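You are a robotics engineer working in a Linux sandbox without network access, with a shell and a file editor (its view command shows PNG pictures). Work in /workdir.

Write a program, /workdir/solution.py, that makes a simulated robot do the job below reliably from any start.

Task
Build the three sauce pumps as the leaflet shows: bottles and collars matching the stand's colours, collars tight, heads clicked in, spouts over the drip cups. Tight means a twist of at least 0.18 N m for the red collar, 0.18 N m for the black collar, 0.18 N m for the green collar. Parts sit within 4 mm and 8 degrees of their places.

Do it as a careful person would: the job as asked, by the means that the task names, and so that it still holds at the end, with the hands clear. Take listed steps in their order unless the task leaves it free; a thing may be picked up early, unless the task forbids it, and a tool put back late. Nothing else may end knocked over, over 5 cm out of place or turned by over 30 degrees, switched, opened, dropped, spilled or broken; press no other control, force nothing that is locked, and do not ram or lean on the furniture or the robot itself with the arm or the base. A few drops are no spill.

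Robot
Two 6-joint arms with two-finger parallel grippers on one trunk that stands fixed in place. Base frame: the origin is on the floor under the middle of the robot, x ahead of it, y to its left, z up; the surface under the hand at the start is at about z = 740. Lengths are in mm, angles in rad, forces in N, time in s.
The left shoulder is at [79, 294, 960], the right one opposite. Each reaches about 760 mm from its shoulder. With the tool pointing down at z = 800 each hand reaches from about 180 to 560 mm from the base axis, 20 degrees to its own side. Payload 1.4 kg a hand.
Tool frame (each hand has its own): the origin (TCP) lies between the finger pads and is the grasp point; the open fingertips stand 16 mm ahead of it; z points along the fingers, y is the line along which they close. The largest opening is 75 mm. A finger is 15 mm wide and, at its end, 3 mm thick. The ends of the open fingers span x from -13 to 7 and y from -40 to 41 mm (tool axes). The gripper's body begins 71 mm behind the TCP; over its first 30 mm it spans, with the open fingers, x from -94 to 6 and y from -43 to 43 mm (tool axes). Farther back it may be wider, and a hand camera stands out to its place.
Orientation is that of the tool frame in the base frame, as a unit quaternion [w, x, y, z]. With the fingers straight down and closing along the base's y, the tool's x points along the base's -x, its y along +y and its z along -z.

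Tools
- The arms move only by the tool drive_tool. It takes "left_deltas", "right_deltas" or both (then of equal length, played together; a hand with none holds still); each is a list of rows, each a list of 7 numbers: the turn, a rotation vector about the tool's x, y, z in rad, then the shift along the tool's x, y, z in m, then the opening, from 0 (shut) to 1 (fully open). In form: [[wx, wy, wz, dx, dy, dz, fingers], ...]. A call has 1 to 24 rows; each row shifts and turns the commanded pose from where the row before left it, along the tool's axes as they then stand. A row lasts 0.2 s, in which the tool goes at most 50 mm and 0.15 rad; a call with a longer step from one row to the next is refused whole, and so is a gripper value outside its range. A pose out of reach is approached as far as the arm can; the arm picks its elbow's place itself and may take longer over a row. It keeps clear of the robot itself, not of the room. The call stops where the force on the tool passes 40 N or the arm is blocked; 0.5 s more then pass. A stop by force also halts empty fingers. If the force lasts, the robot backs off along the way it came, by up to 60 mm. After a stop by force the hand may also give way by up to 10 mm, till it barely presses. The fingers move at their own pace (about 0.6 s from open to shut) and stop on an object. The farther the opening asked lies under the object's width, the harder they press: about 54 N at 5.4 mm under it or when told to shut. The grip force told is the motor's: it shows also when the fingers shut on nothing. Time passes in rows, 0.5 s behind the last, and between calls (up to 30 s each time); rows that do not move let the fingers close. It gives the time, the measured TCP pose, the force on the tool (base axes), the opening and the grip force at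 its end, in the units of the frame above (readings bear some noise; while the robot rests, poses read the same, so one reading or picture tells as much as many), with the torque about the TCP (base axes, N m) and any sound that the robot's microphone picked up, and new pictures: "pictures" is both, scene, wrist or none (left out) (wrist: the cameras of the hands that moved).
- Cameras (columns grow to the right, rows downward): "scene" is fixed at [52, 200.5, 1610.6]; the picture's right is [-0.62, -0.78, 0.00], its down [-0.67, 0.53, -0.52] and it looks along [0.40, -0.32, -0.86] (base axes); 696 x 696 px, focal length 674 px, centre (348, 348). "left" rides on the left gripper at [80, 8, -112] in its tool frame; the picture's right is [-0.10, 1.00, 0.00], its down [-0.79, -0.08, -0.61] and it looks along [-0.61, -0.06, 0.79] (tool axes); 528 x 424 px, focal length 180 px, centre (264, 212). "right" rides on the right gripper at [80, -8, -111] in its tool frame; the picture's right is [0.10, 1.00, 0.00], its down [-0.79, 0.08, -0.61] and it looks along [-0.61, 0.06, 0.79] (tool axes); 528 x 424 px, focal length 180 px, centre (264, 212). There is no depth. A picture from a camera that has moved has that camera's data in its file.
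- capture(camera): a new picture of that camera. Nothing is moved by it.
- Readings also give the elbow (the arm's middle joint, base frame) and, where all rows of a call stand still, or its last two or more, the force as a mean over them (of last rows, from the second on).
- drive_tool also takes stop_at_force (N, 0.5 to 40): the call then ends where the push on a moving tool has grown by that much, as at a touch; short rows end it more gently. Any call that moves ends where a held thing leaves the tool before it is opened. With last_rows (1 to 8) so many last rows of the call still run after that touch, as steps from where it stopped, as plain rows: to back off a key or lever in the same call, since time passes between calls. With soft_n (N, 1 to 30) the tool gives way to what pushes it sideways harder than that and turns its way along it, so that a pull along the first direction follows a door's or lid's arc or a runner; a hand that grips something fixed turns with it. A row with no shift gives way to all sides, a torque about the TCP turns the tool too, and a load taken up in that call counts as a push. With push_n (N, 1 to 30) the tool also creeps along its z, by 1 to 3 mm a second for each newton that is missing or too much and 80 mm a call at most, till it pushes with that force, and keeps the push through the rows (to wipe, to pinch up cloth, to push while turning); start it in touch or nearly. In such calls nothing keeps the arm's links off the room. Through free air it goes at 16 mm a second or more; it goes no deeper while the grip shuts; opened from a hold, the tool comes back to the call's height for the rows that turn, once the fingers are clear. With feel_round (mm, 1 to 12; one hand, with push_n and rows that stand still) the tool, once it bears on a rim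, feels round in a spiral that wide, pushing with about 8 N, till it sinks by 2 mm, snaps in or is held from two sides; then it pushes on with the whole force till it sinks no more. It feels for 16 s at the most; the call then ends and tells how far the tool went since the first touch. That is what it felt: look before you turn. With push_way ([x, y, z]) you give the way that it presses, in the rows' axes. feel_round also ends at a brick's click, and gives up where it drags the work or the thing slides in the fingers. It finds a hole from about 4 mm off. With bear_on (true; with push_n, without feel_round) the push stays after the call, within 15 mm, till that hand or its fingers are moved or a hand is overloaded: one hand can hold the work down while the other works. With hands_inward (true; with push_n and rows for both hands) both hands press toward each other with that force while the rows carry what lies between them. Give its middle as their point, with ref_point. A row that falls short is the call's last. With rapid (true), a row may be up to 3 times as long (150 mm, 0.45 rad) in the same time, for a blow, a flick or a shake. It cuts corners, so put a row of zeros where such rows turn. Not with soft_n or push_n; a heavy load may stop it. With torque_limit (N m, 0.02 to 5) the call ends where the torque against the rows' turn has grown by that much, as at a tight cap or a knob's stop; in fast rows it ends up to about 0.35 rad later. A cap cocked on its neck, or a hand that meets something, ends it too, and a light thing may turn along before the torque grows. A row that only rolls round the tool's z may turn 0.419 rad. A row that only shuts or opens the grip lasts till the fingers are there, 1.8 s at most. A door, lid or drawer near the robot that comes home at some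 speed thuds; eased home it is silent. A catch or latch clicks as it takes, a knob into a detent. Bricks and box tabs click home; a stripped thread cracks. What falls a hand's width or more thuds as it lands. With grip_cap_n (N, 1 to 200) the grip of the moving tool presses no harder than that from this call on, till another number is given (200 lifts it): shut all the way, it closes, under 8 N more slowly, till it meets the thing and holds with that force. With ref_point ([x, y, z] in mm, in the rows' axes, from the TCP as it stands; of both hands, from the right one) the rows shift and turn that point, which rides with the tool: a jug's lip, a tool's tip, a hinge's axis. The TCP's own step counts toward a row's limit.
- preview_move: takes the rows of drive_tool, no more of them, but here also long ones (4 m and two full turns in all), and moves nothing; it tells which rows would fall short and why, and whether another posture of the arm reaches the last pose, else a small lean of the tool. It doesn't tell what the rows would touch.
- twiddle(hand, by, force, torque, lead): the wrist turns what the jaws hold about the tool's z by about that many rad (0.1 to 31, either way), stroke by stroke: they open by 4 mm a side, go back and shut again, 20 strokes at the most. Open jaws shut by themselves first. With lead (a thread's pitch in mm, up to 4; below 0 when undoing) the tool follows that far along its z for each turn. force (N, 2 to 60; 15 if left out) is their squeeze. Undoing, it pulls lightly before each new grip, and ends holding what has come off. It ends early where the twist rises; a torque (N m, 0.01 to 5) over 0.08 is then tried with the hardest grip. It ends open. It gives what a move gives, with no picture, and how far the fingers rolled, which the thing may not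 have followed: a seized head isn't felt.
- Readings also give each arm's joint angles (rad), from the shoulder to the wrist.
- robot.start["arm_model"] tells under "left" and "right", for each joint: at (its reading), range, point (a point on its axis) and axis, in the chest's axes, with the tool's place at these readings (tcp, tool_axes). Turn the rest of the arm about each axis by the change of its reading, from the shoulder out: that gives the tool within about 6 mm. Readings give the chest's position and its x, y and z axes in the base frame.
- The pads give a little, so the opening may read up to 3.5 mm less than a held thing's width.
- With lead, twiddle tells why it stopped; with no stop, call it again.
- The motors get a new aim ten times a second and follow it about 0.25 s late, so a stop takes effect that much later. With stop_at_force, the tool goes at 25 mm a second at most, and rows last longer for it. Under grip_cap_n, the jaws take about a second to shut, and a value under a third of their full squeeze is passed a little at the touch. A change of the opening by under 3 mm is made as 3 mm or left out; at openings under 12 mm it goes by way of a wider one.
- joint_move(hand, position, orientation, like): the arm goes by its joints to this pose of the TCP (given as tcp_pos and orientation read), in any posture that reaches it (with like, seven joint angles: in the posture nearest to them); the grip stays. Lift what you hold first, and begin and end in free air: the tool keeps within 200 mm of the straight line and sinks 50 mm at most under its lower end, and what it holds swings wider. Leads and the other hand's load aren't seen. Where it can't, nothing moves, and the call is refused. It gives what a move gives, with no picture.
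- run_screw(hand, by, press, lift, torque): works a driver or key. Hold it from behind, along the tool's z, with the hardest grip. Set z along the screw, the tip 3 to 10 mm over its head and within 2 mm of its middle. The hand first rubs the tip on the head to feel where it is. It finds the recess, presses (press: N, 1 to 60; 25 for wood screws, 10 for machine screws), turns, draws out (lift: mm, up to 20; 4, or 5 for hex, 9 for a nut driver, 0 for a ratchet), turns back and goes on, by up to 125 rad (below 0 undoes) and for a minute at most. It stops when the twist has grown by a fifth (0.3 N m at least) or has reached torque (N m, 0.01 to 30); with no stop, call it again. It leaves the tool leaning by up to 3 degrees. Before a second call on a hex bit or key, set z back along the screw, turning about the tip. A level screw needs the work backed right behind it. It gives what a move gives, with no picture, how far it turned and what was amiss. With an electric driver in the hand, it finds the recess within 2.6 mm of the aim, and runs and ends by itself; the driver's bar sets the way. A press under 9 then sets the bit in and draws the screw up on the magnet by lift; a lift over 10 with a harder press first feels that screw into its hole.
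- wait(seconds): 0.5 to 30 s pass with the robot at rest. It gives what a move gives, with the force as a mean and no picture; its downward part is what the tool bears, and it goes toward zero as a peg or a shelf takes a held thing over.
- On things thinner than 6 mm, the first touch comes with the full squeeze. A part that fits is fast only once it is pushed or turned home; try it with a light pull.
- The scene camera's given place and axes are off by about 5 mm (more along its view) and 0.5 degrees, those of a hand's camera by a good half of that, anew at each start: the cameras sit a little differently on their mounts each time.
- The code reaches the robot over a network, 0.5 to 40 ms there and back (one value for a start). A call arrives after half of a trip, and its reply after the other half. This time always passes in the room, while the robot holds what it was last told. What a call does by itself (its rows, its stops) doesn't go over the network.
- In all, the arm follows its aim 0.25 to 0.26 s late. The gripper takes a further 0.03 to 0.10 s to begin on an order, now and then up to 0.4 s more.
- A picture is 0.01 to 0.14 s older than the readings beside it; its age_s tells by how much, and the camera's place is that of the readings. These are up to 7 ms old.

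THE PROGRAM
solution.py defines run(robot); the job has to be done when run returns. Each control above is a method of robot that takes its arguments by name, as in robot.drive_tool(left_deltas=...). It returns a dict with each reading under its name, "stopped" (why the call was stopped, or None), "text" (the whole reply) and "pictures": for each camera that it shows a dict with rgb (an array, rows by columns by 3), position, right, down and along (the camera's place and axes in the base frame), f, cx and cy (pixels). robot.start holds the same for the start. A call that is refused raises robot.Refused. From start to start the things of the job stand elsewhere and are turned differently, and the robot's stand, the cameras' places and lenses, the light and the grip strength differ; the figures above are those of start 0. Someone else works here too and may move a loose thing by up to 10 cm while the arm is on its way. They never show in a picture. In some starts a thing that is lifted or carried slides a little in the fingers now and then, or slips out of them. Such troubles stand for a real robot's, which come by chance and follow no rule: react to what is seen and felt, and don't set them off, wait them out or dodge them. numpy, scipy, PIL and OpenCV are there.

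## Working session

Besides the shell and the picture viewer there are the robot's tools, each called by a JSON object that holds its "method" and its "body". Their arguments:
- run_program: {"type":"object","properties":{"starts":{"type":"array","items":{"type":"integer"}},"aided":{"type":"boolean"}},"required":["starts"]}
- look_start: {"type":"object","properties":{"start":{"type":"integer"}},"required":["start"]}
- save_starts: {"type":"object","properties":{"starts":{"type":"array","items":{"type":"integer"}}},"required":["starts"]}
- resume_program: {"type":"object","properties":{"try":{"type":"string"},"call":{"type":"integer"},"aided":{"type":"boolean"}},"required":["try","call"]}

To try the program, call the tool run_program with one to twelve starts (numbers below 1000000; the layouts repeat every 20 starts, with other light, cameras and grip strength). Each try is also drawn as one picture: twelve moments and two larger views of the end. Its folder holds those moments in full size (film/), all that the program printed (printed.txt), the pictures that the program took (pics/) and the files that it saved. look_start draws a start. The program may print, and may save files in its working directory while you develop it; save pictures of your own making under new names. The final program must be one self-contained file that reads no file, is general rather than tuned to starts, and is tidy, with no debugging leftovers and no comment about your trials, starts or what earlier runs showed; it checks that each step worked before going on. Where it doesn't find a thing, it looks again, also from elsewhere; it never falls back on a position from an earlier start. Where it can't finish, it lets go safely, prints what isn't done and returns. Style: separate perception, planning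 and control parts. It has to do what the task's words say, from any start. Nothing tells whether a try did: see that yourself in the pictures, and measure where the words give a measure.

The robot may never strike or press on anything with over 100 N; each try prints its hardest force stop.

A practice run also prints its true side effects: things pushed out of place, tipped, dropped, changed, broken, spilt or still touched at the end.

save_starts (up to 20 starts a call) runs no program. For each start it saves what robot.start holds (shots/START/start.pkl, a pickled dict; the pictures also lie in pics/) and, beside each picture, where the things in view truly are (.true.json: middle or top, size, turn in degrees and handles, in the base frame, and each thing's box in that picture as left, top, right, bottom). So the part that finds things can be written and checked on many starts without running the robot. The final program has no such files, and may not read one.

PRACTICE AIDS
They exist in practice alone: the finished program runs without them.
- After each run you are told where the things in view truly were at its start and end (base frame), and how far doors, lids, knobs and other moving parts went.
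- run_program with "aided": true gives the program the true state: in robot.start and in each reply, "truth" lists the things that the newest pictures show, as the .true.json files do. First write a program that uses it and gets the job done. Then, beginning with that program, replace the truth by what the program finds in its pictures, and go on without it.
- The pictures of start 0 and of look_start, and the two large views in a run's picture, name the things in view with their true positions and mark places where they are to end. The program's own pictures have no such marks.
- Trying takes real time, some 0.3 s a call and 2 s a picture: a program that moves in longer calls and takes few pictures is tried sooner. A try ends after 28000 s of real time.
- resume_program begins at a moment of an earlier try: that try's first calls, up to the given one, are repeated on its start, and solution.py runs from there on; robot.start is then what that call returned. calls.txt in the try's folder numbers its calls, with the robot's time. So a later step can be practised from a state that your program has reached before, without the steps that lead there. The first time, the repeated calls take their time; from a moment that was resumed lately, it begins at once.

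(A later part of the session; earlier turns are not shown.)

```bash
cd /workdir; cat src/g_paths.py; cat src/m_job.py
```

```text
from f_track import *

# ======================================================================================================================
# Planning: clearances, paths and places to look from
# ======================================================================================================================

FULL_PACE, CREEP_PACE = 40.0, 9.0


def clearances(points, bodies, reach):
    """The distance from each point to the table or the nearest body, cut off at reach."""
    flat = points.reshape(-1, 3)
    out = np.minimum(flat[:, 2] - TABLE_Z, reach)
    low, high = flat.min(0) - reach, flat.max(0) + reach
    for body in bodies:
        corners = apply(body.pose, body.shape.corners)
        a, b = corners.min(0), corners.max(0)
        if (a < high).all() and (b > low).all():
            near = np.flatnonzero(flat[:, 2] < b[2] + reach)
            near = near[((flat[near, :2] > a[:2] - reach) & (flat[near, :2] < b[:2] + reach)).all(-1)]
            if len(near):
                out[near] = np.minimum(out[near], body.distance(flat[near], reach))
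    return out.reshape(points.shape[:-1])


def ridges_of(bodies):
    """The ridges that stand clear of the board."""
    ridges = np.vstack([np.c_[apply(b.pose, b.shape.ridges[:, :3]), b.shape.ridges[:, 3]] for b in bodies])
    return ridges[ridges[:, 2] > PLATE_Z + 4]


def ridge_clearances(tools, openings, ridges, reach, bulk=0.0):
    """The distance from the hand at each pose to the nearest ridge, which could slip between the points on its skin."""
    middles, out = apply(tools, np.array([0, 0, -80.0])), np.full(len(tools), float(reach))
    centre = middles.mean(0)
    ridges = ridges[norm(ridges[:, :3] - centre) < norm(middles - centre).max() + 145 + reach]
    local = apply(inverse(tools), ridges[:, :3])
    pose, ridge = np.nonzero((np.abs(local[..., 1]) < 70 + reach) & (np.abs(local[..., 0]) < 112 + reach)
                             & (local[..., 2] < FINGERTIP + 6 + reach))
    distance = GRIPPER.distance(local[pose, ridge], np.broadcast_to(openings, len(tools))[pose], reach + 5, bulk)
    np.minimum.at(out, pose, distance - ridges[ridge, 3])
    return out


def tool_pose(position, azimuth, pitch, roll=0.0):
    """Fingers down, then tipped outward by pitch toward the azimuth and rolled about themselves."""
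    return frame(rot_about(EZ, azimuth) @ rot_about(EY, np.pi - np.asarray(pitch)) @ rot_about(EZ, roll), position)


def link_clearances(arm, q, bodies, reach):
    joints = arm.model.links(q)
    spots = [(1, 2, t, LINK_RADII[1]) for t in (0.3, 0.55, 0.8)] + [(2, 3, 0, 42), (2, 3, 1, 35), (3, 4, 1, 42)]
    centres = np.stack([joints[:, a] + t * (joints[:, b] - joints[:, a]) for a, b, t, _ in spots], 1)
    return (clearances(centres, bodies, reach + LINK_RADII[1]) - [spot[3] for spot in spots]).min(1)


class Space:
    """The room as one arm, with what it holds, has to keep clear of it."""

    def __init__(self, world, arm, without=()):
        self.arm = arm
        self.bodies = world.bodies(without) + world.unseen + world.other(arm).bodies()
        self.ridges = ridges_of(world.bodies(without))
        self.points = GRIPPER.points(arm.opening)
        if arm.held:
            self.points = np.vstack([self.points, apply(arm.in_hand, arm.held.skin)])

    def clearance(self, q, reach):
        arm, tools = self.arm, self.arm.model.tool(q)
        return np.min([clearances(apply(tools, self.points), self.bodies, reach).min(1),
                       ridge_clearances(tools, arm.opening, self.ridges, reach),
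                       link_clearances(arm, q, self.bodies, reach), 3 * arm.chain.body_room(arm.chain.forward(q))], 0)


def joint_way(a, b):
    """About how far the hand's outer parts travel between two postures."""
    return norm((b - a) * (480, 420, 380, 230, 170, 110))


def ways_out(arm, tool):
    """Directions in which the hand may get clear from a pose."""
    back, home = -tool[:3, 2], unit((arm.root - tool[:3, 3]) * (1, 1, 0))
    return unit([EZ, back, EZ + back, EZ + home, 0.3 * EZ + home, EZ + np.cross(EZ, home), EZ - np.cross(EZ, home)])


def plan_path(space, goal):
    """The legs of a way from the arm's posture to the goal, each as postures and a pace; none if there is no way."""
    ends = np.array([space.arm.q, goal])
    path = open_path(space, ends, 18, 0.12, 2) or open_path(space, ends, 14, 0.06, 7)
    if path:
        return [(path, FULL_PACE)]
    out, back = (work_free(space, end) for end in ends)
    for margin, slope, pace in ((14, 0.06, FULL_PACE), (7, 0.02, 18)):
        path = open_path(space, np.array([out[-1], back[-1]]), margin, slope, 7)
        if path:
            return [leg for leg in ((out, CREEP_PACE), (path, pace), (back[::-1], CREEP_PACE)) if len(leg[0]) > 1]
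    return []


def open_path(space, ends, margin, slope, count):
    """Postures from one end to the other, with free straight ways between them; so many ways out of each are tried."""
    arm = space.arm
    folded = np.concatenate([ends + (0, a, b, c, 0, 0) for a, b, c in (
        (-0.12, 0, 0), (-0.3, 0, 0.15), (-0.6, 0.3, 0.2), (-0.9, 0.6, 0.2), (-0.2, -0.3, 0.3))])
    moved, room = arm.model.solve(np.array([shift(length * way) @ tool for tool in arm.model.tool(ends)
                                            for way in ways_out(arm, tool)[:count] for length in (30, 70, 130)]))
    between = np.vstack([moved[room > 0.02], np.clip(folded, JOINT_LOW + 0.08, JOINT_HIGH - 0.08)])
    return shortest_path(space, ends, between, margin, slope)


def shortest_path(space, ends, between, margin, slope):
    """Near its ends a path has to gain clearance only at the slope, till it has the margin."""
    end_room = space.clearance(ends, margin)

    def clear(q):
        needed = np.minimum(margin, (end_room - 1.5 + slope * joint_way(q[:, None], ends)).min(1))
        return space.clearance(q, margin) >= needed - 1e-6

    def free(a, b):
        q = np.linspace(a, b, int(joint_way(a, b) / 14) + 3)
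        return all(clear(part).all() for part in (q[1::4], q))

    nodes = np.vstack([ends, between[clear(between)]])
    cost, checked = joint_way(nodes[:, None], nodes) + 40, {}
    while True:
        distance, previous = dijkstra(cost, indices=0, return_predecessors=True)
        if not np.isfinite(distance[1]):
            return []
        route = [1]
        while route[0] != 0:
            route.insert(0, previous[route[0]])
        for a, b in zip(route, route[1:]):
            if (a, b) not in checked:
                checked[a, b] = free(nodes[a], nodes[b])
            if not checked[a, b]:
                cost[a, b] = cost[b, a] = 0
                break
        else:
            return list(nodes[route])


def work_free(space, start, wanted=20.0):
    """Postures that lead in small steps out of a tight spot, up and back if they can, till there is room."""
    arm, random, origin = space.arm, np.random.default_rng(0), space.arm.model.tool(start)
    ways, least_reach = ways_out(arm, origin), min(arm.model.solve(origin)[1], 0.03) - 0.005
    clearest = (space.clearance(start[None], wanted)[0], [start])
    frontier, visited = [(0.0, 0.0, clearest[0], origin, origin, [start])], set()
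    for _ in range(400):
        if not frontier or frontier[0][2] >= wanted:
            break
        (_, toll, room, before, tool, path), *frontier = frontier
        clearest = max(clearest, (room, path), key=lambda entry: entry[0] + 0.01 * len(entry[1]))
        steps = np.c_[random.normal(0, 1.3 * DEG, (24, 3)), 7 * unit(random.normal(size=(24, 3)))]
        steps = np.vstack([steps, np.c_[0 * ways, 7 * ways], pose_step(before, tool)])
        tools = frame(rot(steps[:, :3]) @ tool[:3, :3], tool[:3, 3] + steps[:, 3:])
        q, reach = arm.model.solve(tools)
        rooms = np.where(reach > least_reach, space.clearance(q, wanted), -np.inf)
        tolls = toll + 0.6 + 0.4 * np.maximum(7 - rooms, 0) ** 2 + 0.04 * norm(steps[:, 3:] - steps[-1, 3:])
        gone = tools[:, :3, 3] - origin[:3, 3]
        ranks = 0.3 * tolls - rooms - 0.06 * norm(gone) - 0.04 * gone @ ways[2]
        visited.add(tuple(np.round(tool[:3, 3] / 5)))
        frontier += [(ranks[k], tolls[k], rooms[k], tool, tools[k], path + [q[k]])
                     for k in np.argsort(ranks)[:8] if rooms[k] > min(room - 0.4, 0.5)]
        frontier = sorted((entry for entry in frontier if tuple(np.round(entry[4][:3, 3] / 5)) not in visited),
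                          key=lambda entry: entry[0])
    return frontier[0][-1] if frontier and frontier[0][2] >= wanted else clearest[1]


def sight_quality(view, points, poses, mask):
    """From 0 to 1: how well a camera at each of the poses would show each point; mask is where its own hand stands."""
    pixels, depth = view.project(points, poses)
    column, row = np.moveaxis(np.clip(pixels, 0, view.size - 1).astype(int), -1, 0)
    off_axis = norm(pixels - view.centre) / view.focal
    return view.inside(pixels, depth, 14) * ~mask[row, column] / (1 + (depth * (1 + 0.25 * off_axis) / 300) ** 3)


def plan_look(world, arm, sample_view, points, earlier, heights, random):
    """Postures, the best first, from which the hand's camera shows these points well and from new sides.

    earlier lists the eye and the quality at each point of the views that there are already.
    """
    count, space = 1500, Space(world, arm)
    low, high = points.min(0)[:2] - (230, 170), points.max(0)[:2] + (40, 170)
    position = np.c_[random.uniform(low, high, (count, 2)), random.uniform(*heights, count)]
    azimuth = heading(position - arm.root) + random.uniform(-0.8, 0.8, count)
    tools = tool_pose(position, azimuth, random.uniform(-0.3, 0.9, count), random.uniform(-2.2, 2.2, count))
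    q, room = arm.model.solve(tools)
    usable = (room > 0.1) & (norm((position - arm.root)[:, :2]) > 260)
    q, cameras = q[usable], tools[usable] @ arm.mount
    if not len(q):
        return
    quality = sight_quality(sample_view, points, cameras, sample_view.covered(sample_view.own_hand, 8))
    directions = unit(cameras[:, None, :3, 3] - points)
    worth = quality / (1 + sum(seen for _, seen in earlier) ** 2 / 4)
    for eye, seen in earlier:
        worth = worth * (1 - np.minimum(1, 1.5 * seen) * np.exp(12 * (np.sum(directions * unit(eye - points), -1) - 1)))
    effort = 1 + joint_way(q, arm.q) / 2500
    best = np.argsort(-worth.sum(1) / effort)[:60]
    best = best[space.clearance(q[best], 30) >= 25][:20]
    gain = np.array([worth[k] @ in_sight(space.bodies, cameras[k, :3, 3], points) for k in best])
    for k in np.argsort(-gain / effort[best]):
        yield q[best[k]], gain[k]


def in_sight(bodies, eye, points, depth=25.0):
    """Whether nothing stands between the eye and each point, the last bit of the way aside."""
    return first_hits(bodies, eye, points - eye)[0] > 1 - depth / norm(points - eye)
from l_skills import *

# ======================================================================================================================
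# The job
# ======================================================================================================================

MOST_SETBACKS, FARTHEST_TOW = 7, 110.0


def lies_behind_rack(part):
    return part.middle[0] > RACK_X + 10 and part.middle[1] < -80


class Job:
    def __init__(self, robot):
        first = robot.start["pictures"]["scene"]
        self.world = World(find_board(View(first, picture_pose(first))))
        self.control = Controller(robot, self.world)
        self.lookout = Lookout(self.control, np.random.default_rng(0))
        self.hands = Hands(self.lookout)
        self.setbacks = Counter()

    def undone(self):
        """The name and the pump of each part that is not done, in the leaflet's order."""
        parts = {task: self.world.seated(*task) for task in itertools.product(FITTINGS, STATION_Y)}
        return [task for task, part in parts.items() if part is None or not is_done(part)]

    def next_task(self):
        """Within a step, the pump that is farthest from the parts comes first, and one that gave trouble last."""
        undone = self.undone()
        given_up = {colour for name, colour in undone if self.setbacks[name, colour] >= MOST_SETBACKS}
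        tasks = [task for task in undone if task[1] not in given_up]
        tasks = [task for task in tasks if task[0] == tasks[0][0]]
        side = sum(np.sign(part.middle[1]) for part in self.world.loose() if tasks and part.kind.name == tasks[0][0])
        return min(tasks, key=lambda task: (self.setbacks[task] // 2, side * STATION_Y[task[1]]), default=None)

    def choose(self, name, colour):
        """A router for the part that is best put in next."""
        def suits(part):
            return part.kind.name == name and part.kind.colour in ("", colour) and part.station is None

        def router_for(part, ignoring=()):
            return self.hands.router(part, berths_in_pump(self.world, part, colour), ignoring)

        for part in [arm.held for arm in self.world.arms if arm.held]:
            if suits(part) and self.setbacks[name, colour] % 2:
                return router_for(part)
        self.empty_hands()
        if not any(map(suits, self.world.parts)):
            self.lookout.search()
        parts = sorted(filter(suits, self.world.parts), key=lambda part: part.middle[0] - 3 * part.middle[2])
        if not parts:
            raise Setback(f"no {name} is to be seen")
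        return self.easiest(parts, router_for, self.setbacks[name, colour])

    def easiest(self, parts, router_for, setbacks):
        """The router for one of these parts. If all are hard to get at, what is in the way of one is moved first."""
        plans = []
        for router in map(router_for, parts):
            plans.append((router.plan_taking()[0], router))
            if plans[-1][0] < REGRASP_COST:
                break
        cost, router = min(plans, key=lambda plan: plan[0])
        if cost < AWKWARD_COST + 12 - 4 * setbacks:
            return router
        for part, other in itertools.product(parts, self.world.loose()):
            if other is not part and other.distance(apply(part.pose, part.skin), 70).min() < 70:
                if router_for(part, [other]).plan_taking()[0] < min(cost - 4, AWKWARD_COST + 4):
                    self.hands.set_aside(other, part.middle)
                    return router_for(part)
        for part in filter(lies_behind_rack, parts):
            if self.world.board_shift() < FARTHEST_TOW - 20:
                self.draw_board_near(part)
                return router_for(part)
        if cost < NO_WAY:
            return router
        raise Setback(f"no {parts[0].kind} can be taken", parts[0].middle)

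    def draw_board_near(self, part):
        """Slides the board toward the robot, till its rack no longer keeps the hand from a part on the table."""
        for other in self.world.loose():
            if other.middle[1] < 250 and apply(other.pose, other.kind.corners)[:, 0].min() < -BOARD_HALF[0]:
                self.hands.set_aside(other)
        self.hands.tow_board(-FARTHEST_TOW * EX, lambda: self.hands.router(part).cost_of_taking() < 4.5)

    def put_board_back(self):
        if self.world.board_shift() > 6 and self.setbacks["board"] < 4 and not any(arm.held for arm in self.world.arms):
            self.setbacks["board"] += 1
            self.attempt(self.hands.tow_board, np.zeros(3))

    def make_way(self):
        """Picks up early, and sets aside, each part that the pumps would put out of reach once they stand."""
        foreseen = [Part(kind, upright((POCKET_X, y, FITTINGS[kind.name].seat)))
                    for y in STATION_Y.values() for kind in (BOTTLES["red"], TUBE)]

        def shut_in(part):
            return (part.kind.name not in ("drip cup", "bottle") and abs(part.middle[1]) < 195 and part.middle[0] > 0
                    and self.hands.router(part, foreseen=foreseen).cost_of_taking() > 5)

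        def router_for(part, ignoring=()):
            return self.hands.router(part, ignoring=ignoring).aim_at_free_places()

        def fetch(part, setbacks):
            self.hands.put_down(self.hands.carry(self.easiest([part], router_for, setbacks)))

        for setbacks in range(3):
            parts = sorted(self.world.loose(), key=lambda part: part.middle[0])
            if all([self.attempt(self.empty_hands) and self.attempt(fetch, part, setbacks)
                    for part in parts if part in self.world.parts and shut_in(part)]):
                break

    def empty_hands(self):
        for arm in self.world.arms:
            if arm.held:
                self.hands.set_aside(arm.held)

    def do(self, name, colour):
        part = self.world.seated(name, colour)
        P('TASK', name, colour, 'fasten' if part else 'place')  #dbg
        if part is None:
            self.hands.insert(self.hands.carry(self.choose(name, colour)), colour)
        elif name == "collar":
            self.hands.tighten(part)
        else:
            self.hands.click_in(part)

    def attempt(self, action, *arguments):
        """Tells whether an action came off, and recovers if not."""
        try:
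            action(*arguments)
        except Setback as setback:
            self.recover(setback)
            return False
        return True

    def recover(self, setback):
        """Gets the hands clear and takes stock where the trouble was; a part that is lost meanwhile is looked for too."""
        for _ in range(3):
            P('SETBACK', setback, setback.place)  #dbg
            try:
                self.hands.come_free()
                if setback.place is not None and not any(arm.held for arm in self.world.arms):
                    self.lookout.search(setback.place)
                return
            except Setback as further:
                setback = setback if further.place is None else further

    def build(self):
        while task := self.next_task():
            checkpoint(self, task)  #dbg
            if not self.attempt(self.do, *task):
                self.setbacks[task] += 1
            elif not any(map(lies_behind_rack, self.world.loose())):
                self.put_board_back()

    def audit(self):
        """Looks over the stand once more; what has got out of place counts as not done."""
        shown = [part for part in self.world.parts if part.station and part.kind in (CUP, HEAD)]
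        if shown:
            views = self.lookout.look_around(np.array([part.middle for part in shown]), 2, (220, 290))
            above = self.lookout.look_from_above()
            for part in shown:
                if part in self.world.parts:
                    self.attempt(self.hands.confirm, part, best_views(views, part, 2) + [above])

    def finish(self):
        """Leaves nothing in the hands, and the hands clear."""
        if not any(self.attempt(self.empty_hands) for _ in range(3)):
            for arm in self.world.arms:
                if arm.held:
                    self.attempt(self.hands.lower_and_let_go, arm)
        for arm in self.world.arms:
            any(self.attempt(self.control.park, arm) for _ in range(3))

    def run(self):
        self.lookout.survey()
        checkpoint(self, None)  #dbg
        self.make_way()
        self.complete()

    def complete(self):
        for _ in range(3):
            self.build()
            self.put_board_back()
            self.audit()
            if self.next_task() is None:
                break
        self.finish()
        for name, colour in self.undone():
            print(f"Not done: the {name} of the {colour} pump.")
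        if not self.undone():
            print("All three pumps are built.")


def run(robot):
    Job(robot).run()
```

```bash
cd /workdir; cat src/h_grasps.py
```

```text
from g_paths import *

# ======================================================================================================================
# Planning: how a part is taken, and by way of which resting places it gets to its goal
# ======================================================================================================================

PAD_X, FINGER_ROOM, WAYS_IN = -1.0, 6.0, np.array([40.0, 52, 65, 80, 95, 115])
REGRASP_COST, AWKWARD_COST, NO_WAY = 4.0, 16.0, 1e3
MOST_SKEW, DEEPEST = 28 * DEG, 13.0


@dataclass
class Grips:
    """A table of grips: the tool's pose in the part's frame, the width between the pads, and what speaks against it."""
    tools: np.ndarray
    widths: np.ndarray
    costs: np.ndarray
    sites: np.ndarray


def grip_sites(kind):
    """Places to pinch: the point, the closing directions, the width there and a cost."""
    def around(axis, count, span):
        return list(rot_about(axis, np.arange(count) * span / count) @ (EY if axis is not EY else EX))

    if kind.name == "drip cup":
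        return [(on_axis(CUP_HEIGHT - 1), [EY], 2 * CUP_RADIUS, 0)]
    if kind.name == "bottle":
        return [(on_axis(z), [EY], 2 * BOTTLE_HALF, cost) for z, cost in ((68, 0), (54, 0.2), (36, 0.4))] + [
            (on_axis(BOTTLE_HEIGHT - 7), around(EZ, 6, np.pi / 2), 2 * NECK_RADIUS, 0.8)]
    if kind.name == "tube":
        return [(on_axis(z), [EY], 2 * TUBE_RADIUS, cost) for z, cost in ((106, 0), (111, 0.1), (115, 0.5), (80, 0.3))
                ] + [(on_axis(z), [EY], 8, cost) for z, cost in ((48, 1.0), (30, 1.5), (12, 2.0))]
    if kind.name == "collar":
        return [(on_axis(z), [EY], 2 * COLLAR_RADIUS, cost) for z, cost in ((9, 0), (12, 0.6))]
    if kind.name == "spring":
        return [(on_axis(z), [EY], 2 * SPRING_RADIUS, cost) for z, cost in ((28, 0), (22, 0.1), (32, 0.5))]
    knob, spout = on_axis((STEM_HEIGHT + HEAD_HEIGHT) / 2), SPOUT_BEND - SPOUT_ROOT
    return ([(knob + z * EZ, around(EZ, 24, 2 * np.pi), 2 * KNOB_RADIUS, cost) for z, cost in ((1, 0), (-5, 0.6))] +
            [(knob + 10.5 * way, [EZ, -EZ], HEAD_HEIGHT - STEM_HEIGHT, 1.2) for way in (EY, -EY, -EX)] +
            [(SPOUT_ROOT + t * spout, around(unit(spout), 16, 2 * np.pi), 2 * SPOUT_RADIUS, cost)
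             for t, cost in ((0.37, 0.6), (0.62, 1.4))] +
            [(on_axis(16), around(EZ, 12, 2 * np.pi), 2 * STEM_RADIUS, 1.0)])


def misses(kind, tools, points):
    """For each tool pose in a part's frame: whether these points on the hand stay out of the part."""
    placed = apply(tools, points)
    return kind.shape.distance(placed.reshape(-1, 3), 1).reshape(placed.shape[:2]).min(1) > -0.3


def make_grips(kind):
    rows = []
    for site, closings, width, cost in grip_sites(kind):
        for closing, (depth, extra) in itertools.product(closings, ((3, 0), (7, 0.1), (10.5, 0.4), (12.5, 1.2))):
            start = -EZ if abs(closing[2]) < 0.9 else EY
            axes = rot_about(closing, np.arange(24 if kind.turns == 1 else 36) * (15 if kind.turns == 1 else 10) * DEG)
            axes = axes @ axes_from(start - closing * (start @ closing), closing)
            tools = frame(axes, site - axes @ (PAD_X, 0, depth))
            tools = tools[misses(kind, tools, np.vstack([GRIPPER.points(width + 0.5), GRIPPER.finger_points(width + 5)]))]
            fingers = np.vstack([GRIPPER.finger_points(width + gap) for gap in (1, 6, 12)])
            risks = sum(0.8 * ~misses(kind, tools @ shift(error), fingers) for error in 3 * np.array([EX, -EX, EZ]))
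            rows += [(tool, width, cost + extra + risk, site) for tool, risk in zip(tools, risks)]
    return Grips(*map(np.array, zip(*rows)))


GRIP_TABLES = {}


def grips_of(kind):
    if kind.name not in GRIP_TABLES:
        GRIP_TABLES[kind.name] = make_grips(kind)
    return GRIP_TABLES[kind.name]


def symmetries(kind):
    """The motions in a part's own frame that leave it looking the same."""
    count = kind.turns or 30
    turns = upright(np.zeros(3), np.arange(count) * 2 * np.pi / count)
    flip = frame(rot(np.pi * EX), on_axis(SPRING_HEIGHT))
    return np.concatenate([turns, turns @ flip]) if kind is SPRING else turns


@dataclass(eq=False)
class Berth:
    """A pose at which a part lies or may be let go; the straight way down to it is lift long.

    Where something guides the part, this way is the only one. An open berth is a free place on the board.
    """
    pose: np.ndarray
    lift: float = 25.0
    cost: float = 0.0
    guided: bool = False
    open: bool = False


@dataclass
class Hold:
    """One way to take a part from a berth or to leave it there.

    closing is the direction in the part that the pads will draw into line with themselves.
    """
    arm: ArmState
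    berth: Berth
    tool: np.ndarray
    part_pose: np.ndarray
    width: float
    site: np.ndarray
    closing: np.ndarray
    hand_way: np.ndarray = None
    part_way: np.ndarray = None
    opening: float = 0.0


def posture_cost(arm, tools):
    q, room = arm.model.solve(tools)
    return np.where(room > 0.03, 1.5 * (1 - ramp(room, 0.03, 0.3)) ** 2, NO_WAY), q


def crowding(clearance):
    return np.where(clearance > 0.6, 1.5 * (1 - ramp(clearance, 0.6, 5)) ** 2, NO_WAY)


class Table:
    """What each grip costs one arm at one berth, for each of the part's symmetries."""

    def __init__(self, router, arm, berth, grips):
        self.router, self.arm, self.berth, self.grips = router, arm, berth, grips
        self.part_poses = berth.pose @ router.symmetries
        self.costs = np.full((len(grips.tools), len(self.part_poses)), NO_WAY)
        grip, turn = np.nonzero(router.above_ground(berth, grips, self.part_poses))
        tools = self.part_poses[turn] @ grips.tools[grip]
        if len(tools):
            here, _ = posture_cost(arm, tools)
            above, _ = posture_cost(arm, shift(berth.lift * EZ) @ tools)
            slant = 1 + tools[:, 2, 2]
            hooked = 8 * ramp(np.abs(tools[:, 2, 1]), 0.25, 0.6) * berth.guided
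            self.costs[grip, turn] = (here + 0.5 * above + berth.cost + 1.2 * slant + hooked + router.bad_memories(tools)
                                      + 0.8 * np.maximum(-tools[:, 2, 0], 0))
        self.screened, self.holds = np.zeros(self.costs.shape, bool), {}

    def best(self):
        return self.costs.min(1)

    def screen(self, grip, turn, rank):
        """Brings the room about the hand into the cost of a grip and of its rivals; rank is each one's cost elsewhere."""
        if not self.screened[grip, turn]:
            total = np.where(self.screened, np.inf, self.costs + rank[:, None])
            total[grip, turn] = -1
            batch = np.argsort(total, axis=None)[:150]
            grips, turns = np.unravel_index(batch[total.ravel()[batch] < NO_WAY], total.shape)
            tools = self.part_poses[turns] @ self.grips.tools[grips]
            self.costs[grips, turns] += crowding(self.router.hand_clearance(tools, self.grips.widths[grips] + 5))
            self.screened[grips, turns] = True

    def hold(self, grip, turn):
        """Works out the ways to and from a grip, and brings them into its cost."""
        if (grip, turn) not in self.holds:
            pose = self.part_poses[turn]
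            tool = pose @ self.grips.tools[grip]
            hold = Hold(self.arm, self.berth, tool, pose, self.grips.widths[grip], apply(pose, self.grips.sites[grip]),
                        tool[:3, 1])
            self.costs[grip, turn] += self.router.find_ways(hold)
            self.holds[grip, turn] = hold
        return self.holds[grip, turn]


def skewed_width(width, tools, closings):
    """How wide a part is for pads that stand askew to it."""
    return width + 14 * np.sin(angle_between(tools[..., :3, 1], closings))


def hand_points(tools, openings):
    """Points on the hand at tool poses, each with its own opening."""
    side = np.zeros((len(GRIPPER.points(0)), 3))
    side[:2 * len(GRIPPER.finger_skin), 1] = np.repeat([0.5, -0.5], len(GRIPPER.finger_skin))
    local = GRIPPER.points(0) + np.reshape(openings, (-1, 1, 1)) * side
    return local @ np.swapaxes(tools[:, :3, :3], 1, 2) + tools[:, None, :3, 3]


def hand_clearances(tools, openings, bodies, ridges, bulk=3.0):
    """The room about the hand at tool poses. Its body, which lies farther from the tool's point, needs bulk more."""
    points = hand_points(tools, openings)
    thicker = np.where(np.arange(points.shape[1]) < 2 * len(GRIPPER.finger_skin), 0, bulk)
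    room = (clearances(points, bodies, 9) - thicker).min(1)
    free = room > 0
    if free.any():
        openings = np.broadcast_to(openings, len(tools))[free]
        room[free] = np.minimum(room[free], ridge_clearances(tools[free], openings, ridges, 9, bulk - 1) - 1)
    return room


class Router:
    """Plans the grips and resting places by which one part gets to one of its goals.

    It shuns the tool poses that have failed. It plans as if the parts that it is ignoring were gone, and as if the
    foreseen bodies were there.
    """

    def __init__(self, world, part, goals, random, failed=(), ignoring=(), foreseen=()):
        self.world, self.part, self.kind, self.goals, self.random = world, part, part.kind, goals, random
        self.failed = failed
        self.grips, self.symmetries = grips_of(part.kind), symmetries(part.kind)
        self.bodies = world.bodies([part, *ignoring]) + list(foreseen)
        self.ridges = ridges_of(self.bodies)
        self.loose = [b for b in self.bodies if isinstance(b, Part) and b.station is None]
        self.firm = [b for b in self.bodies if b not in self.loose]
        self.tables, self.ground_cache, self.stops = {}, {}, []

    def above_ground(self, berth, grips, part_poses):
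        """Which grips keep the hand's outermost points above the part's own lowest level."""
        floor = 0.0 if berth.open else TABLE_Z
        key = (id(grips), *np.round(berth.pose[2, :3], 3), round(berth.pose[2, 3] - floor, 1))
        if key not in self.ground_cache:
            up = np.einsum("sj,gjk->gsk", part_poses[:, 2], grips.tools)
            lowest = (up[..., :3] @ GRIPPER.extremes.T).min(-1) + up[..., 3]
            tips = up[..., 3] + up[..., 2] * FINGERTIP - np.abs(up[..., 1]) * (grips.widths[:, None] / 2 + 5)
            self.ground_cache[key] = np.minimum(lowest, tips) > floor + 0.5
        return self.ground_cache[key]

    def bad_memories(self, tools):
        """What it costs that these tool poses are like ones that have failed."""
        return sum(2.5 * np.exp(-norm(pose_step(failed, tools) / np.repeat([0.35, 15], 3)) ** 2) for failed in self.failed)

    def hand_clearance(self, tools, openings):
        return hand_clearances(tools, openings, self.bodies, self.ridges)

    def find_ways(self, hold):
        """Fills in how the open hand and the held part come and go; gives what that adds to the cost."""
        back, own = -hold.tool[:3, 2], Body(self.kind.shape, hold.part_pose)
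        steps = np.array([0, 0.1, 0.25, 0.45, 0.7, 1])[:, None]

        def along(way, shares):
            tools = shift(shares * way) @ hold.tool
            posture, q = posture_cost(hold.arm, tools)
            return tools, posture.max() + crowding(link_clearances(hold.arm, q[[0, -1]], self.bodies, 15).min() - 6)

        def far_enough(direction):
            """The shortest way after which the hand may open, shut or rise without meeting the part."""
            for way in WAYS_IN[:, None] * direction:
                tools = shift(way + np.outer((0, 0, 0, 15, 30, 45), EZ)) @ hold.tool
                if own.distance(hand_points(tools, (0, 25, 50, *[span + 10] * 3)).reshape(-1, 3), 12).min() > 10:
                    return [way]
            return []

        options, span = [], skewed_width(hold.width, hold.tool, hold.closing)
        for way, room in itertools.product(sum(map(far_enough, unit([back, back + EZ, EZ])), []), (FINGER_ROOM, 3)):
            opening = min(span + 2 * room, MAX_OPENING)
            tools, cost = along(way, steps)
            if cost < NO_WAY:
                cost += 0.5 * crowding(self.hand_clearance(tools, opening).min()) + 0.1 * (FINGER_ROOM - room)
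                cost += crowding(own.distance(hand_points(tools, opening).reshape(-1, 3), 9).min() + 1.5)
                options.append((cost, way, opening))
        hand_cost, hold.hand_way, hold.opening = min(options, key=lambda option: option[0], default=(NO_WAY, None, 0))
        if hand_cost >= NO_WAY:
            return NO_WAY
        options, skin = [], apply(hold.part_pose, self.kind.skin)
        for extra, way in self.part_ways(hold):
            shares = np.linspace(0, 1, int(norm(way) / 7) + 2)[:, None]
            tools, cost = along(way, shares)
            room = self.hand_clearance(tools, hold.width) if cost < NO_WAY else np.zeros(1)
            if room.min() > 0.3:
                cost += max(min(room[0], 5) - room.min(), 0)
                if not hold.berth.guided:
                    swept = skin + (shares * way)[:, None]
                    firm, loose = (clearances(swept, bodies, 8).min(1) for bodies in (self.firm, self.loose))
                    cost += NO_WAY * (firm.min() < min(firm[0], 0) - 1.5 or firm[-1] < 4)
                    cost += 0.4 * np.clip(min(loose[0], 0) - 1 - loose.min(), 0, 6)
                options.append((cost + extra, way))
                if cost < 0.5:
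                    break
        part_cost, hold.part_way = min(options, key=lambda option: option[0], default=(NO_WAY, None))
        return 0.3 * (hand_cost + part_cost) if part_cost < NO_WAY else NO_WAY

    def part_ways(self, hold):
        yield 0, hold.berth.lift * EZ
        if not hold.berth.guided and not hold.berth.open:
            sideways = circle_points(np.zeros(3), EZ, 1, 10)[0]
            yield 1, 45 * unit(EZ - hold.tool[:3, 2])
            yield 2, 22 * unit(EZ - hold.tool[:3, 2])
            yield 2, 18 * EZ
            for length, rise in ((45, 30), (70, 22), (110, 22)):
                for way in sideways[np.argsort(sideways[:, 0])]:
                    yield 1.5 + length / 50, length * way + rise * EZ

    def table(self, arm, berth, grips):
        if (arm, berth, id(grips)) not in self.tables:
            self.tables[arm, berth, id(grips)] = Table(self, arm, berth, grips)
        return self.tables[arm, berth, id(grips)]

    def free_places(self, count, farthest=125):
        """Berths on the board at which the part may be put down."""
        rests = [up for up in self.kind.rests if up[2] > -0.9 or self.kind.turns == 1]
        rests = [up for up in rests if up[2] < 0.9 or self.kind.name not in ("tube", "head")]
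        if self.kind.name == "collar" or self.kind.name == "bottle" and self.part.pose[2, 2] > 0.7:
            rests = rests[:1]
        spots = np.c_[self.random.uniform((-135, -335), (farthest, 335), (1500, 2)), np.zeros(1500)]
        spots = spots[ground(spots) == 0]
        turns = rot_about(EZ, self.random.uniform(0, 2 * np.pi, len(spots))) @ np.array(
            [rot_between(up, EZ) if up[2] > -0.9 else rot(np.pi * EX) for up in rests])[np.arange(len(spots)) % len(rests)]
        poses = frame(turns, spots - turns @ self.kind.shape.centre)
        corners = apply(poses, self.kind.corners)
        poses = shift(-corners[..., 2].min(1)[:, None] * EZ) @ poses
        poses = poses[(np.abs(corners[..., :2]) < BOARD_HALF - 8).all((1, 2))]
        outline = apply(poses, self.kind.skin[::4])
        room = np.minimum.reduce([body.distance(outline.reshape(-1, 3), 40) for body in self.bodies[1:]])
        room = room.reshape(len(poses), -1).min(1)
        unsteady = 1.5 * (poses[:, 2, 2] < -0.9) + 2.5 * (poses[:, 2, 2] < 0.9) * (self.kind is SPRING)
        return [Berth(poses[k], cost=0.02 * (40 - room[k]) + unsteady[k], open=True)
                for k in np.argsort(-room * self.random.uniform(0.6, 1, len(room)))[:count] if room[k] > 8]

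    def _cheapest(self, grips, arms, first):
        """The cheapest chain of (table, grip, each grip's cost elsewhere) as far as the tables know, and its cost."""
        def lowest(entries):
            costs = np.array([cost for cost, _ in entries])
            return costs.min(0), [entries[k][1] for k in costs.argmin(0)]

        def onward(arm, table_of, stop_costs):
            entries = [(table_of(goal).best(), (goal, None)) for goal in self.goals]
            entries += [(table_of(stop).best() + cost, (stop, rest)) for stop, (cost, rest) in stop_costs.items()]
            return lowest(entries)

        def leaving(berth, ahead):
            options = []
            for arm, (cost, links) in ahead.items():
                rank = cost + self.grips.costs
                total = self.table(arm, berth, self.grips).best() + rank
                options.append((total.min(), arm, total.argmin(), rank, links[total.argmin()]))
            return min(options, key=lambda option: option[0])

        def chain(berth, option):
            _, arm, grip, rank, link = option
            taken = self.table(arm, berth, self.grips)
            return [(taken, grip, rank)] + arrival(arm, self.grips, grip, link, taken.best() + self.grips.costs)

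        def arrival(arm, table, grip, link, rank):
            berth, rest = link
            return [(self.table(arm, berth, table), grip, rank)] + (chain(berth, rest) if rest else [])

        stop_costs, earlier = {}, {}
        for _ in range(3 if self.stops else 1 if first else 0):
            ahead = {arm: onward(arm, lambda b: self.table(arm, b, self.grips), stop_costs) for arm in self.world.arms}
            earlier, stop_costs = stop_costs, {}
            for stop in self.stops:
                option = leaving(stop, ahead)
                stop_costs[stop] = (option[0] + REGRASP_COST, option)
        if first:
            option = leaving(first, {arm: ahead[arm] for arm in arms})
            return option[0], chain(first, option)
        cost, links = onward(arms[0], lambda b: self.table(arms[0], b, grips), earlier)
        return cost[0], arrival(arms[0], grips, 0, links[0], np.zeros(1))

    def _search(self, grips, arms, first, limit):
        """Looks into the most promising chains one by one, till none promises to be much cheaper than the best."""
        best, best_holds = NO_WAY, []
        for count in range(limit):
            cost, chain = self._cheapest(grips, arms, first)
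            if cost >= min(best - 0.05 - 0.01 * count, NO_WAY - 1):
                break
            links = [(table, grip, table.costs[grip].argmin(), rank) for table, grip, rank in chain]
            elsewhere = cost - sum(table.costs[grip, turn] for table, grip, turn, _ in links)

            def total():
                return elsewhere + sum(table.costs[grip, turn] for table, grip, turn, _ in links)

            for table, grip, turn, rank in links:
                if total() < cost + 1:
                    table.screen(grip, turn, rank)
            if total() < cost + 1:
                holds = [table.hold(grip, turn) for table, grip, turn, _ in links if total() < best]
                if total() < best:
                    best, best_holds = total(), holds
        return best, best_holds

    def _plan(self, grips, arms, first):
        best = self._search(grips, arms, first, 150)
        if best[0] > REGRASP_COST + 3 and not self.goals[0].open:
            if best[0] >= NO_WAY or not self.stops:
                self.stops += self.free_places(60)
            best = min(best, self._search(grips, arms, first, 400), key=lambda result: result[0])
        return best

    def _breed(self, arm, berth):
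        """Holds for a tight spot, with their merits: grips of the table that are turned and shifted bit by bit to fit."""
        random, count = self.random, 12000
        grip = random.integers(len(self.grips.tools), size=count)
        poses = berth.pose @ random.choice(self.symmetries, count)
        plain, widths = poses @ self.grips.tools[grip], self.grips.widths[grip]
        sites = (poses @ shift(self.grips.sites[grip]))[:, :3, 3]
        depths = np.sum((sites - plain[:, :3, 3]) * plain[:, :3, 2], -1)
        low, high = np.array([*[-MOST_SKEW] * 3, -4, 0, 3]), np.array([*[MOST_SKEW] * 3, 3, 0, DEEPEST])

        def tools_of(k, genes):
            return frame(plain[k, :3, :3] @ rot(genes[:, :3]), sites[k]) @ shift(-genes[:, 3:])

        def judge(k, genes):
            tools = tools_of(k, genes)
            (q, room), openings = arm.model.solve(tools), skewed_width(widths[k], tools, plain[k, :3, 1]) + 7
            points, skew = hand_points(tools, openings), angle_between(tools[:, :3, 1], plain[k, :3, 1])
            around = clearances(points, self.bodies, 6)
            own = self.part.distance(points.reshape(-1, 3), 6).reshape(len(k), -1).min(1)
            free = np.min([around.min(1), ridge_clearances(tools, openings, self.ridges, 6) - 1, 2 * own,
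                           link_clearances(arm, q, self.bodies, 15) - 6, 100 * (room - 0.025)], 0)
            return (free - 0.004 * np.maximum(3 - around, 0).sum(1) - 8 * skew ** 2 - 9 * (skew > MOST_SKEW)
                    - 0.4 * self.grips.costs[grip[k]] - 0.5 * self.bad_memories(tools))

        genes = np.c_[random.normal(0, 0.12, (count, 3)), np.full(count, PAD_X), np.zeros(count), depths]
        tools = tools_of(np.arange(count), genes)
        k = np.flatnonzero((arm.model.solve(tools)[1] > -0.04) & (apply(tools, GRIPPER.extremes)[..., 2].min(1) > -16))[:700]
        if not len(k):
            return []
        genes, merits = genes[k], judge(k, genes[k])
        for age, survivors in enumerate(np.repeat((48, 30, 18), 6)):
            best = np.argsort(-merits)[:survivors]
            k, genes, merits = k[best], genes[best], merits[best]
            young = np.clip(genes + 0.89 ** age * random.normal(0, (0.12, 0.12, 0.12, 2, 0, 2), (5, len(k), 6)), low, high)
            rivals = np.vstack([merits, judge(np.tile(k, 5), young.reshape(-1, 6)).reshape(5, -1)])
            genes, merits = np.vstack([genes[None], young])[rivals.argmax(0), np.arange(len(k))], rivals.max(0)
        return [(merit, Hold(arm, berth, tool, poses[j], widths[j], sites[j], plain[j, :3, 1]))
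                for merit, j, tool in zip(merits, k, tools_of(k, genes)) if merit > -4]

    def _snatch(self, berth):
        """The cost and the one hold that gets the part out of a tight spot, wherever it goes from there."""
        bred = [entry for arm in self.world.arms for entry in self._breed(arm, berth)]
        return min([(AWKWARD_COST - merit + self.find_ways(hold), [hold]) for merit, hold in bred] + [(NO_WAY, [])],
                   key=lambda plan: plan[0])

    def aim_at_free_places(self, away_from=None):
        """Takes for its goals the free places on the near half of the board, those near a point aside."""
        self.goals = [place for place in self.free_places(90, 20)
                      if away_from is None or norm(place.pose[:3, 3] - away_from) > 130][:50]
        return self

    def cost_of_taking(self):
        """What it costs to lift the part from where it lies, wherever it is to go."""
        berth = berth_of(self.part)
        self.goals = [berth]
        return self._search(self.grips, self.world.arms, berth, 150)[0] / 2

    def plan_taking(self):
        """The cost and the holds, taking and leaving by turns, from where the part lies."""
        berth = berth_of(self.part)
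        plan = self._plan(self.grips, self.world.arms, berth)
        return plan if plan[0] < AWKWARD_COST else min(plan, self._snatch(berth), key=lambda plan: plan[0])

    def plan_leaving(self, arm):
        """The same for a part that the arm holds already. If the fingers are in the way, it is let go from higher up."""
        held = Grips(inverse(arm.in_hand)[None], np.array([arm.opening + 1]), np.zeros(1), arm.site[None])
        plan = self._plan(held, [arm], None)
        places = self.goals if self.goals[0].open else self.stops
        for rise in (6, 14, 30):
            if not plan[1]:
                places += [replace(place, pose=shift(rise * EZ) @ place.pose, cost=place.cost + rise / 2)
                           for place in self.free_places(40)]
                plan = self._search(held, [arm], None, 200)
        return plan


def berth_of(part):
    """Where a part lies, and how far it has to go straight up to be free."""
    axis = apply(part.pose, np.outer(np.linspace(0, part.shape.corners[:, 2].max(), 12), EZ))
    holder = {TUBE: (RACK_X, RACK_TOP), SPRING: (PEG_X, PEG_TOP), HEAD: (SOCKET_X, SOCKET_TOP)}.get(part.kind)
    if holder and abs(part.pose[2, 2]) > 0.85:
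        x, top = holder
        if any(((norm(axis[:, :2] - (x, y)) < 8) & (np.abs(axis[:, 2] - top) < 8)).any() for y in HOLDER_YS):
            return Berth(part.pose, top + 14 - axis[:, 2].min(), guided=True)
    if any(norm(part.middle[:2] - (POCKET_X, y)) < 30 for y in STATION_Y.values()):
        lowest = apply(part.pose, part.kind.corners)[:, 2].min()
        return Berth(part.pose, max(FITTINGS[part.kind.name].mouth + 14 - lowest, 25), guided=True)
    return Berth(part.pose, 45.0)
```

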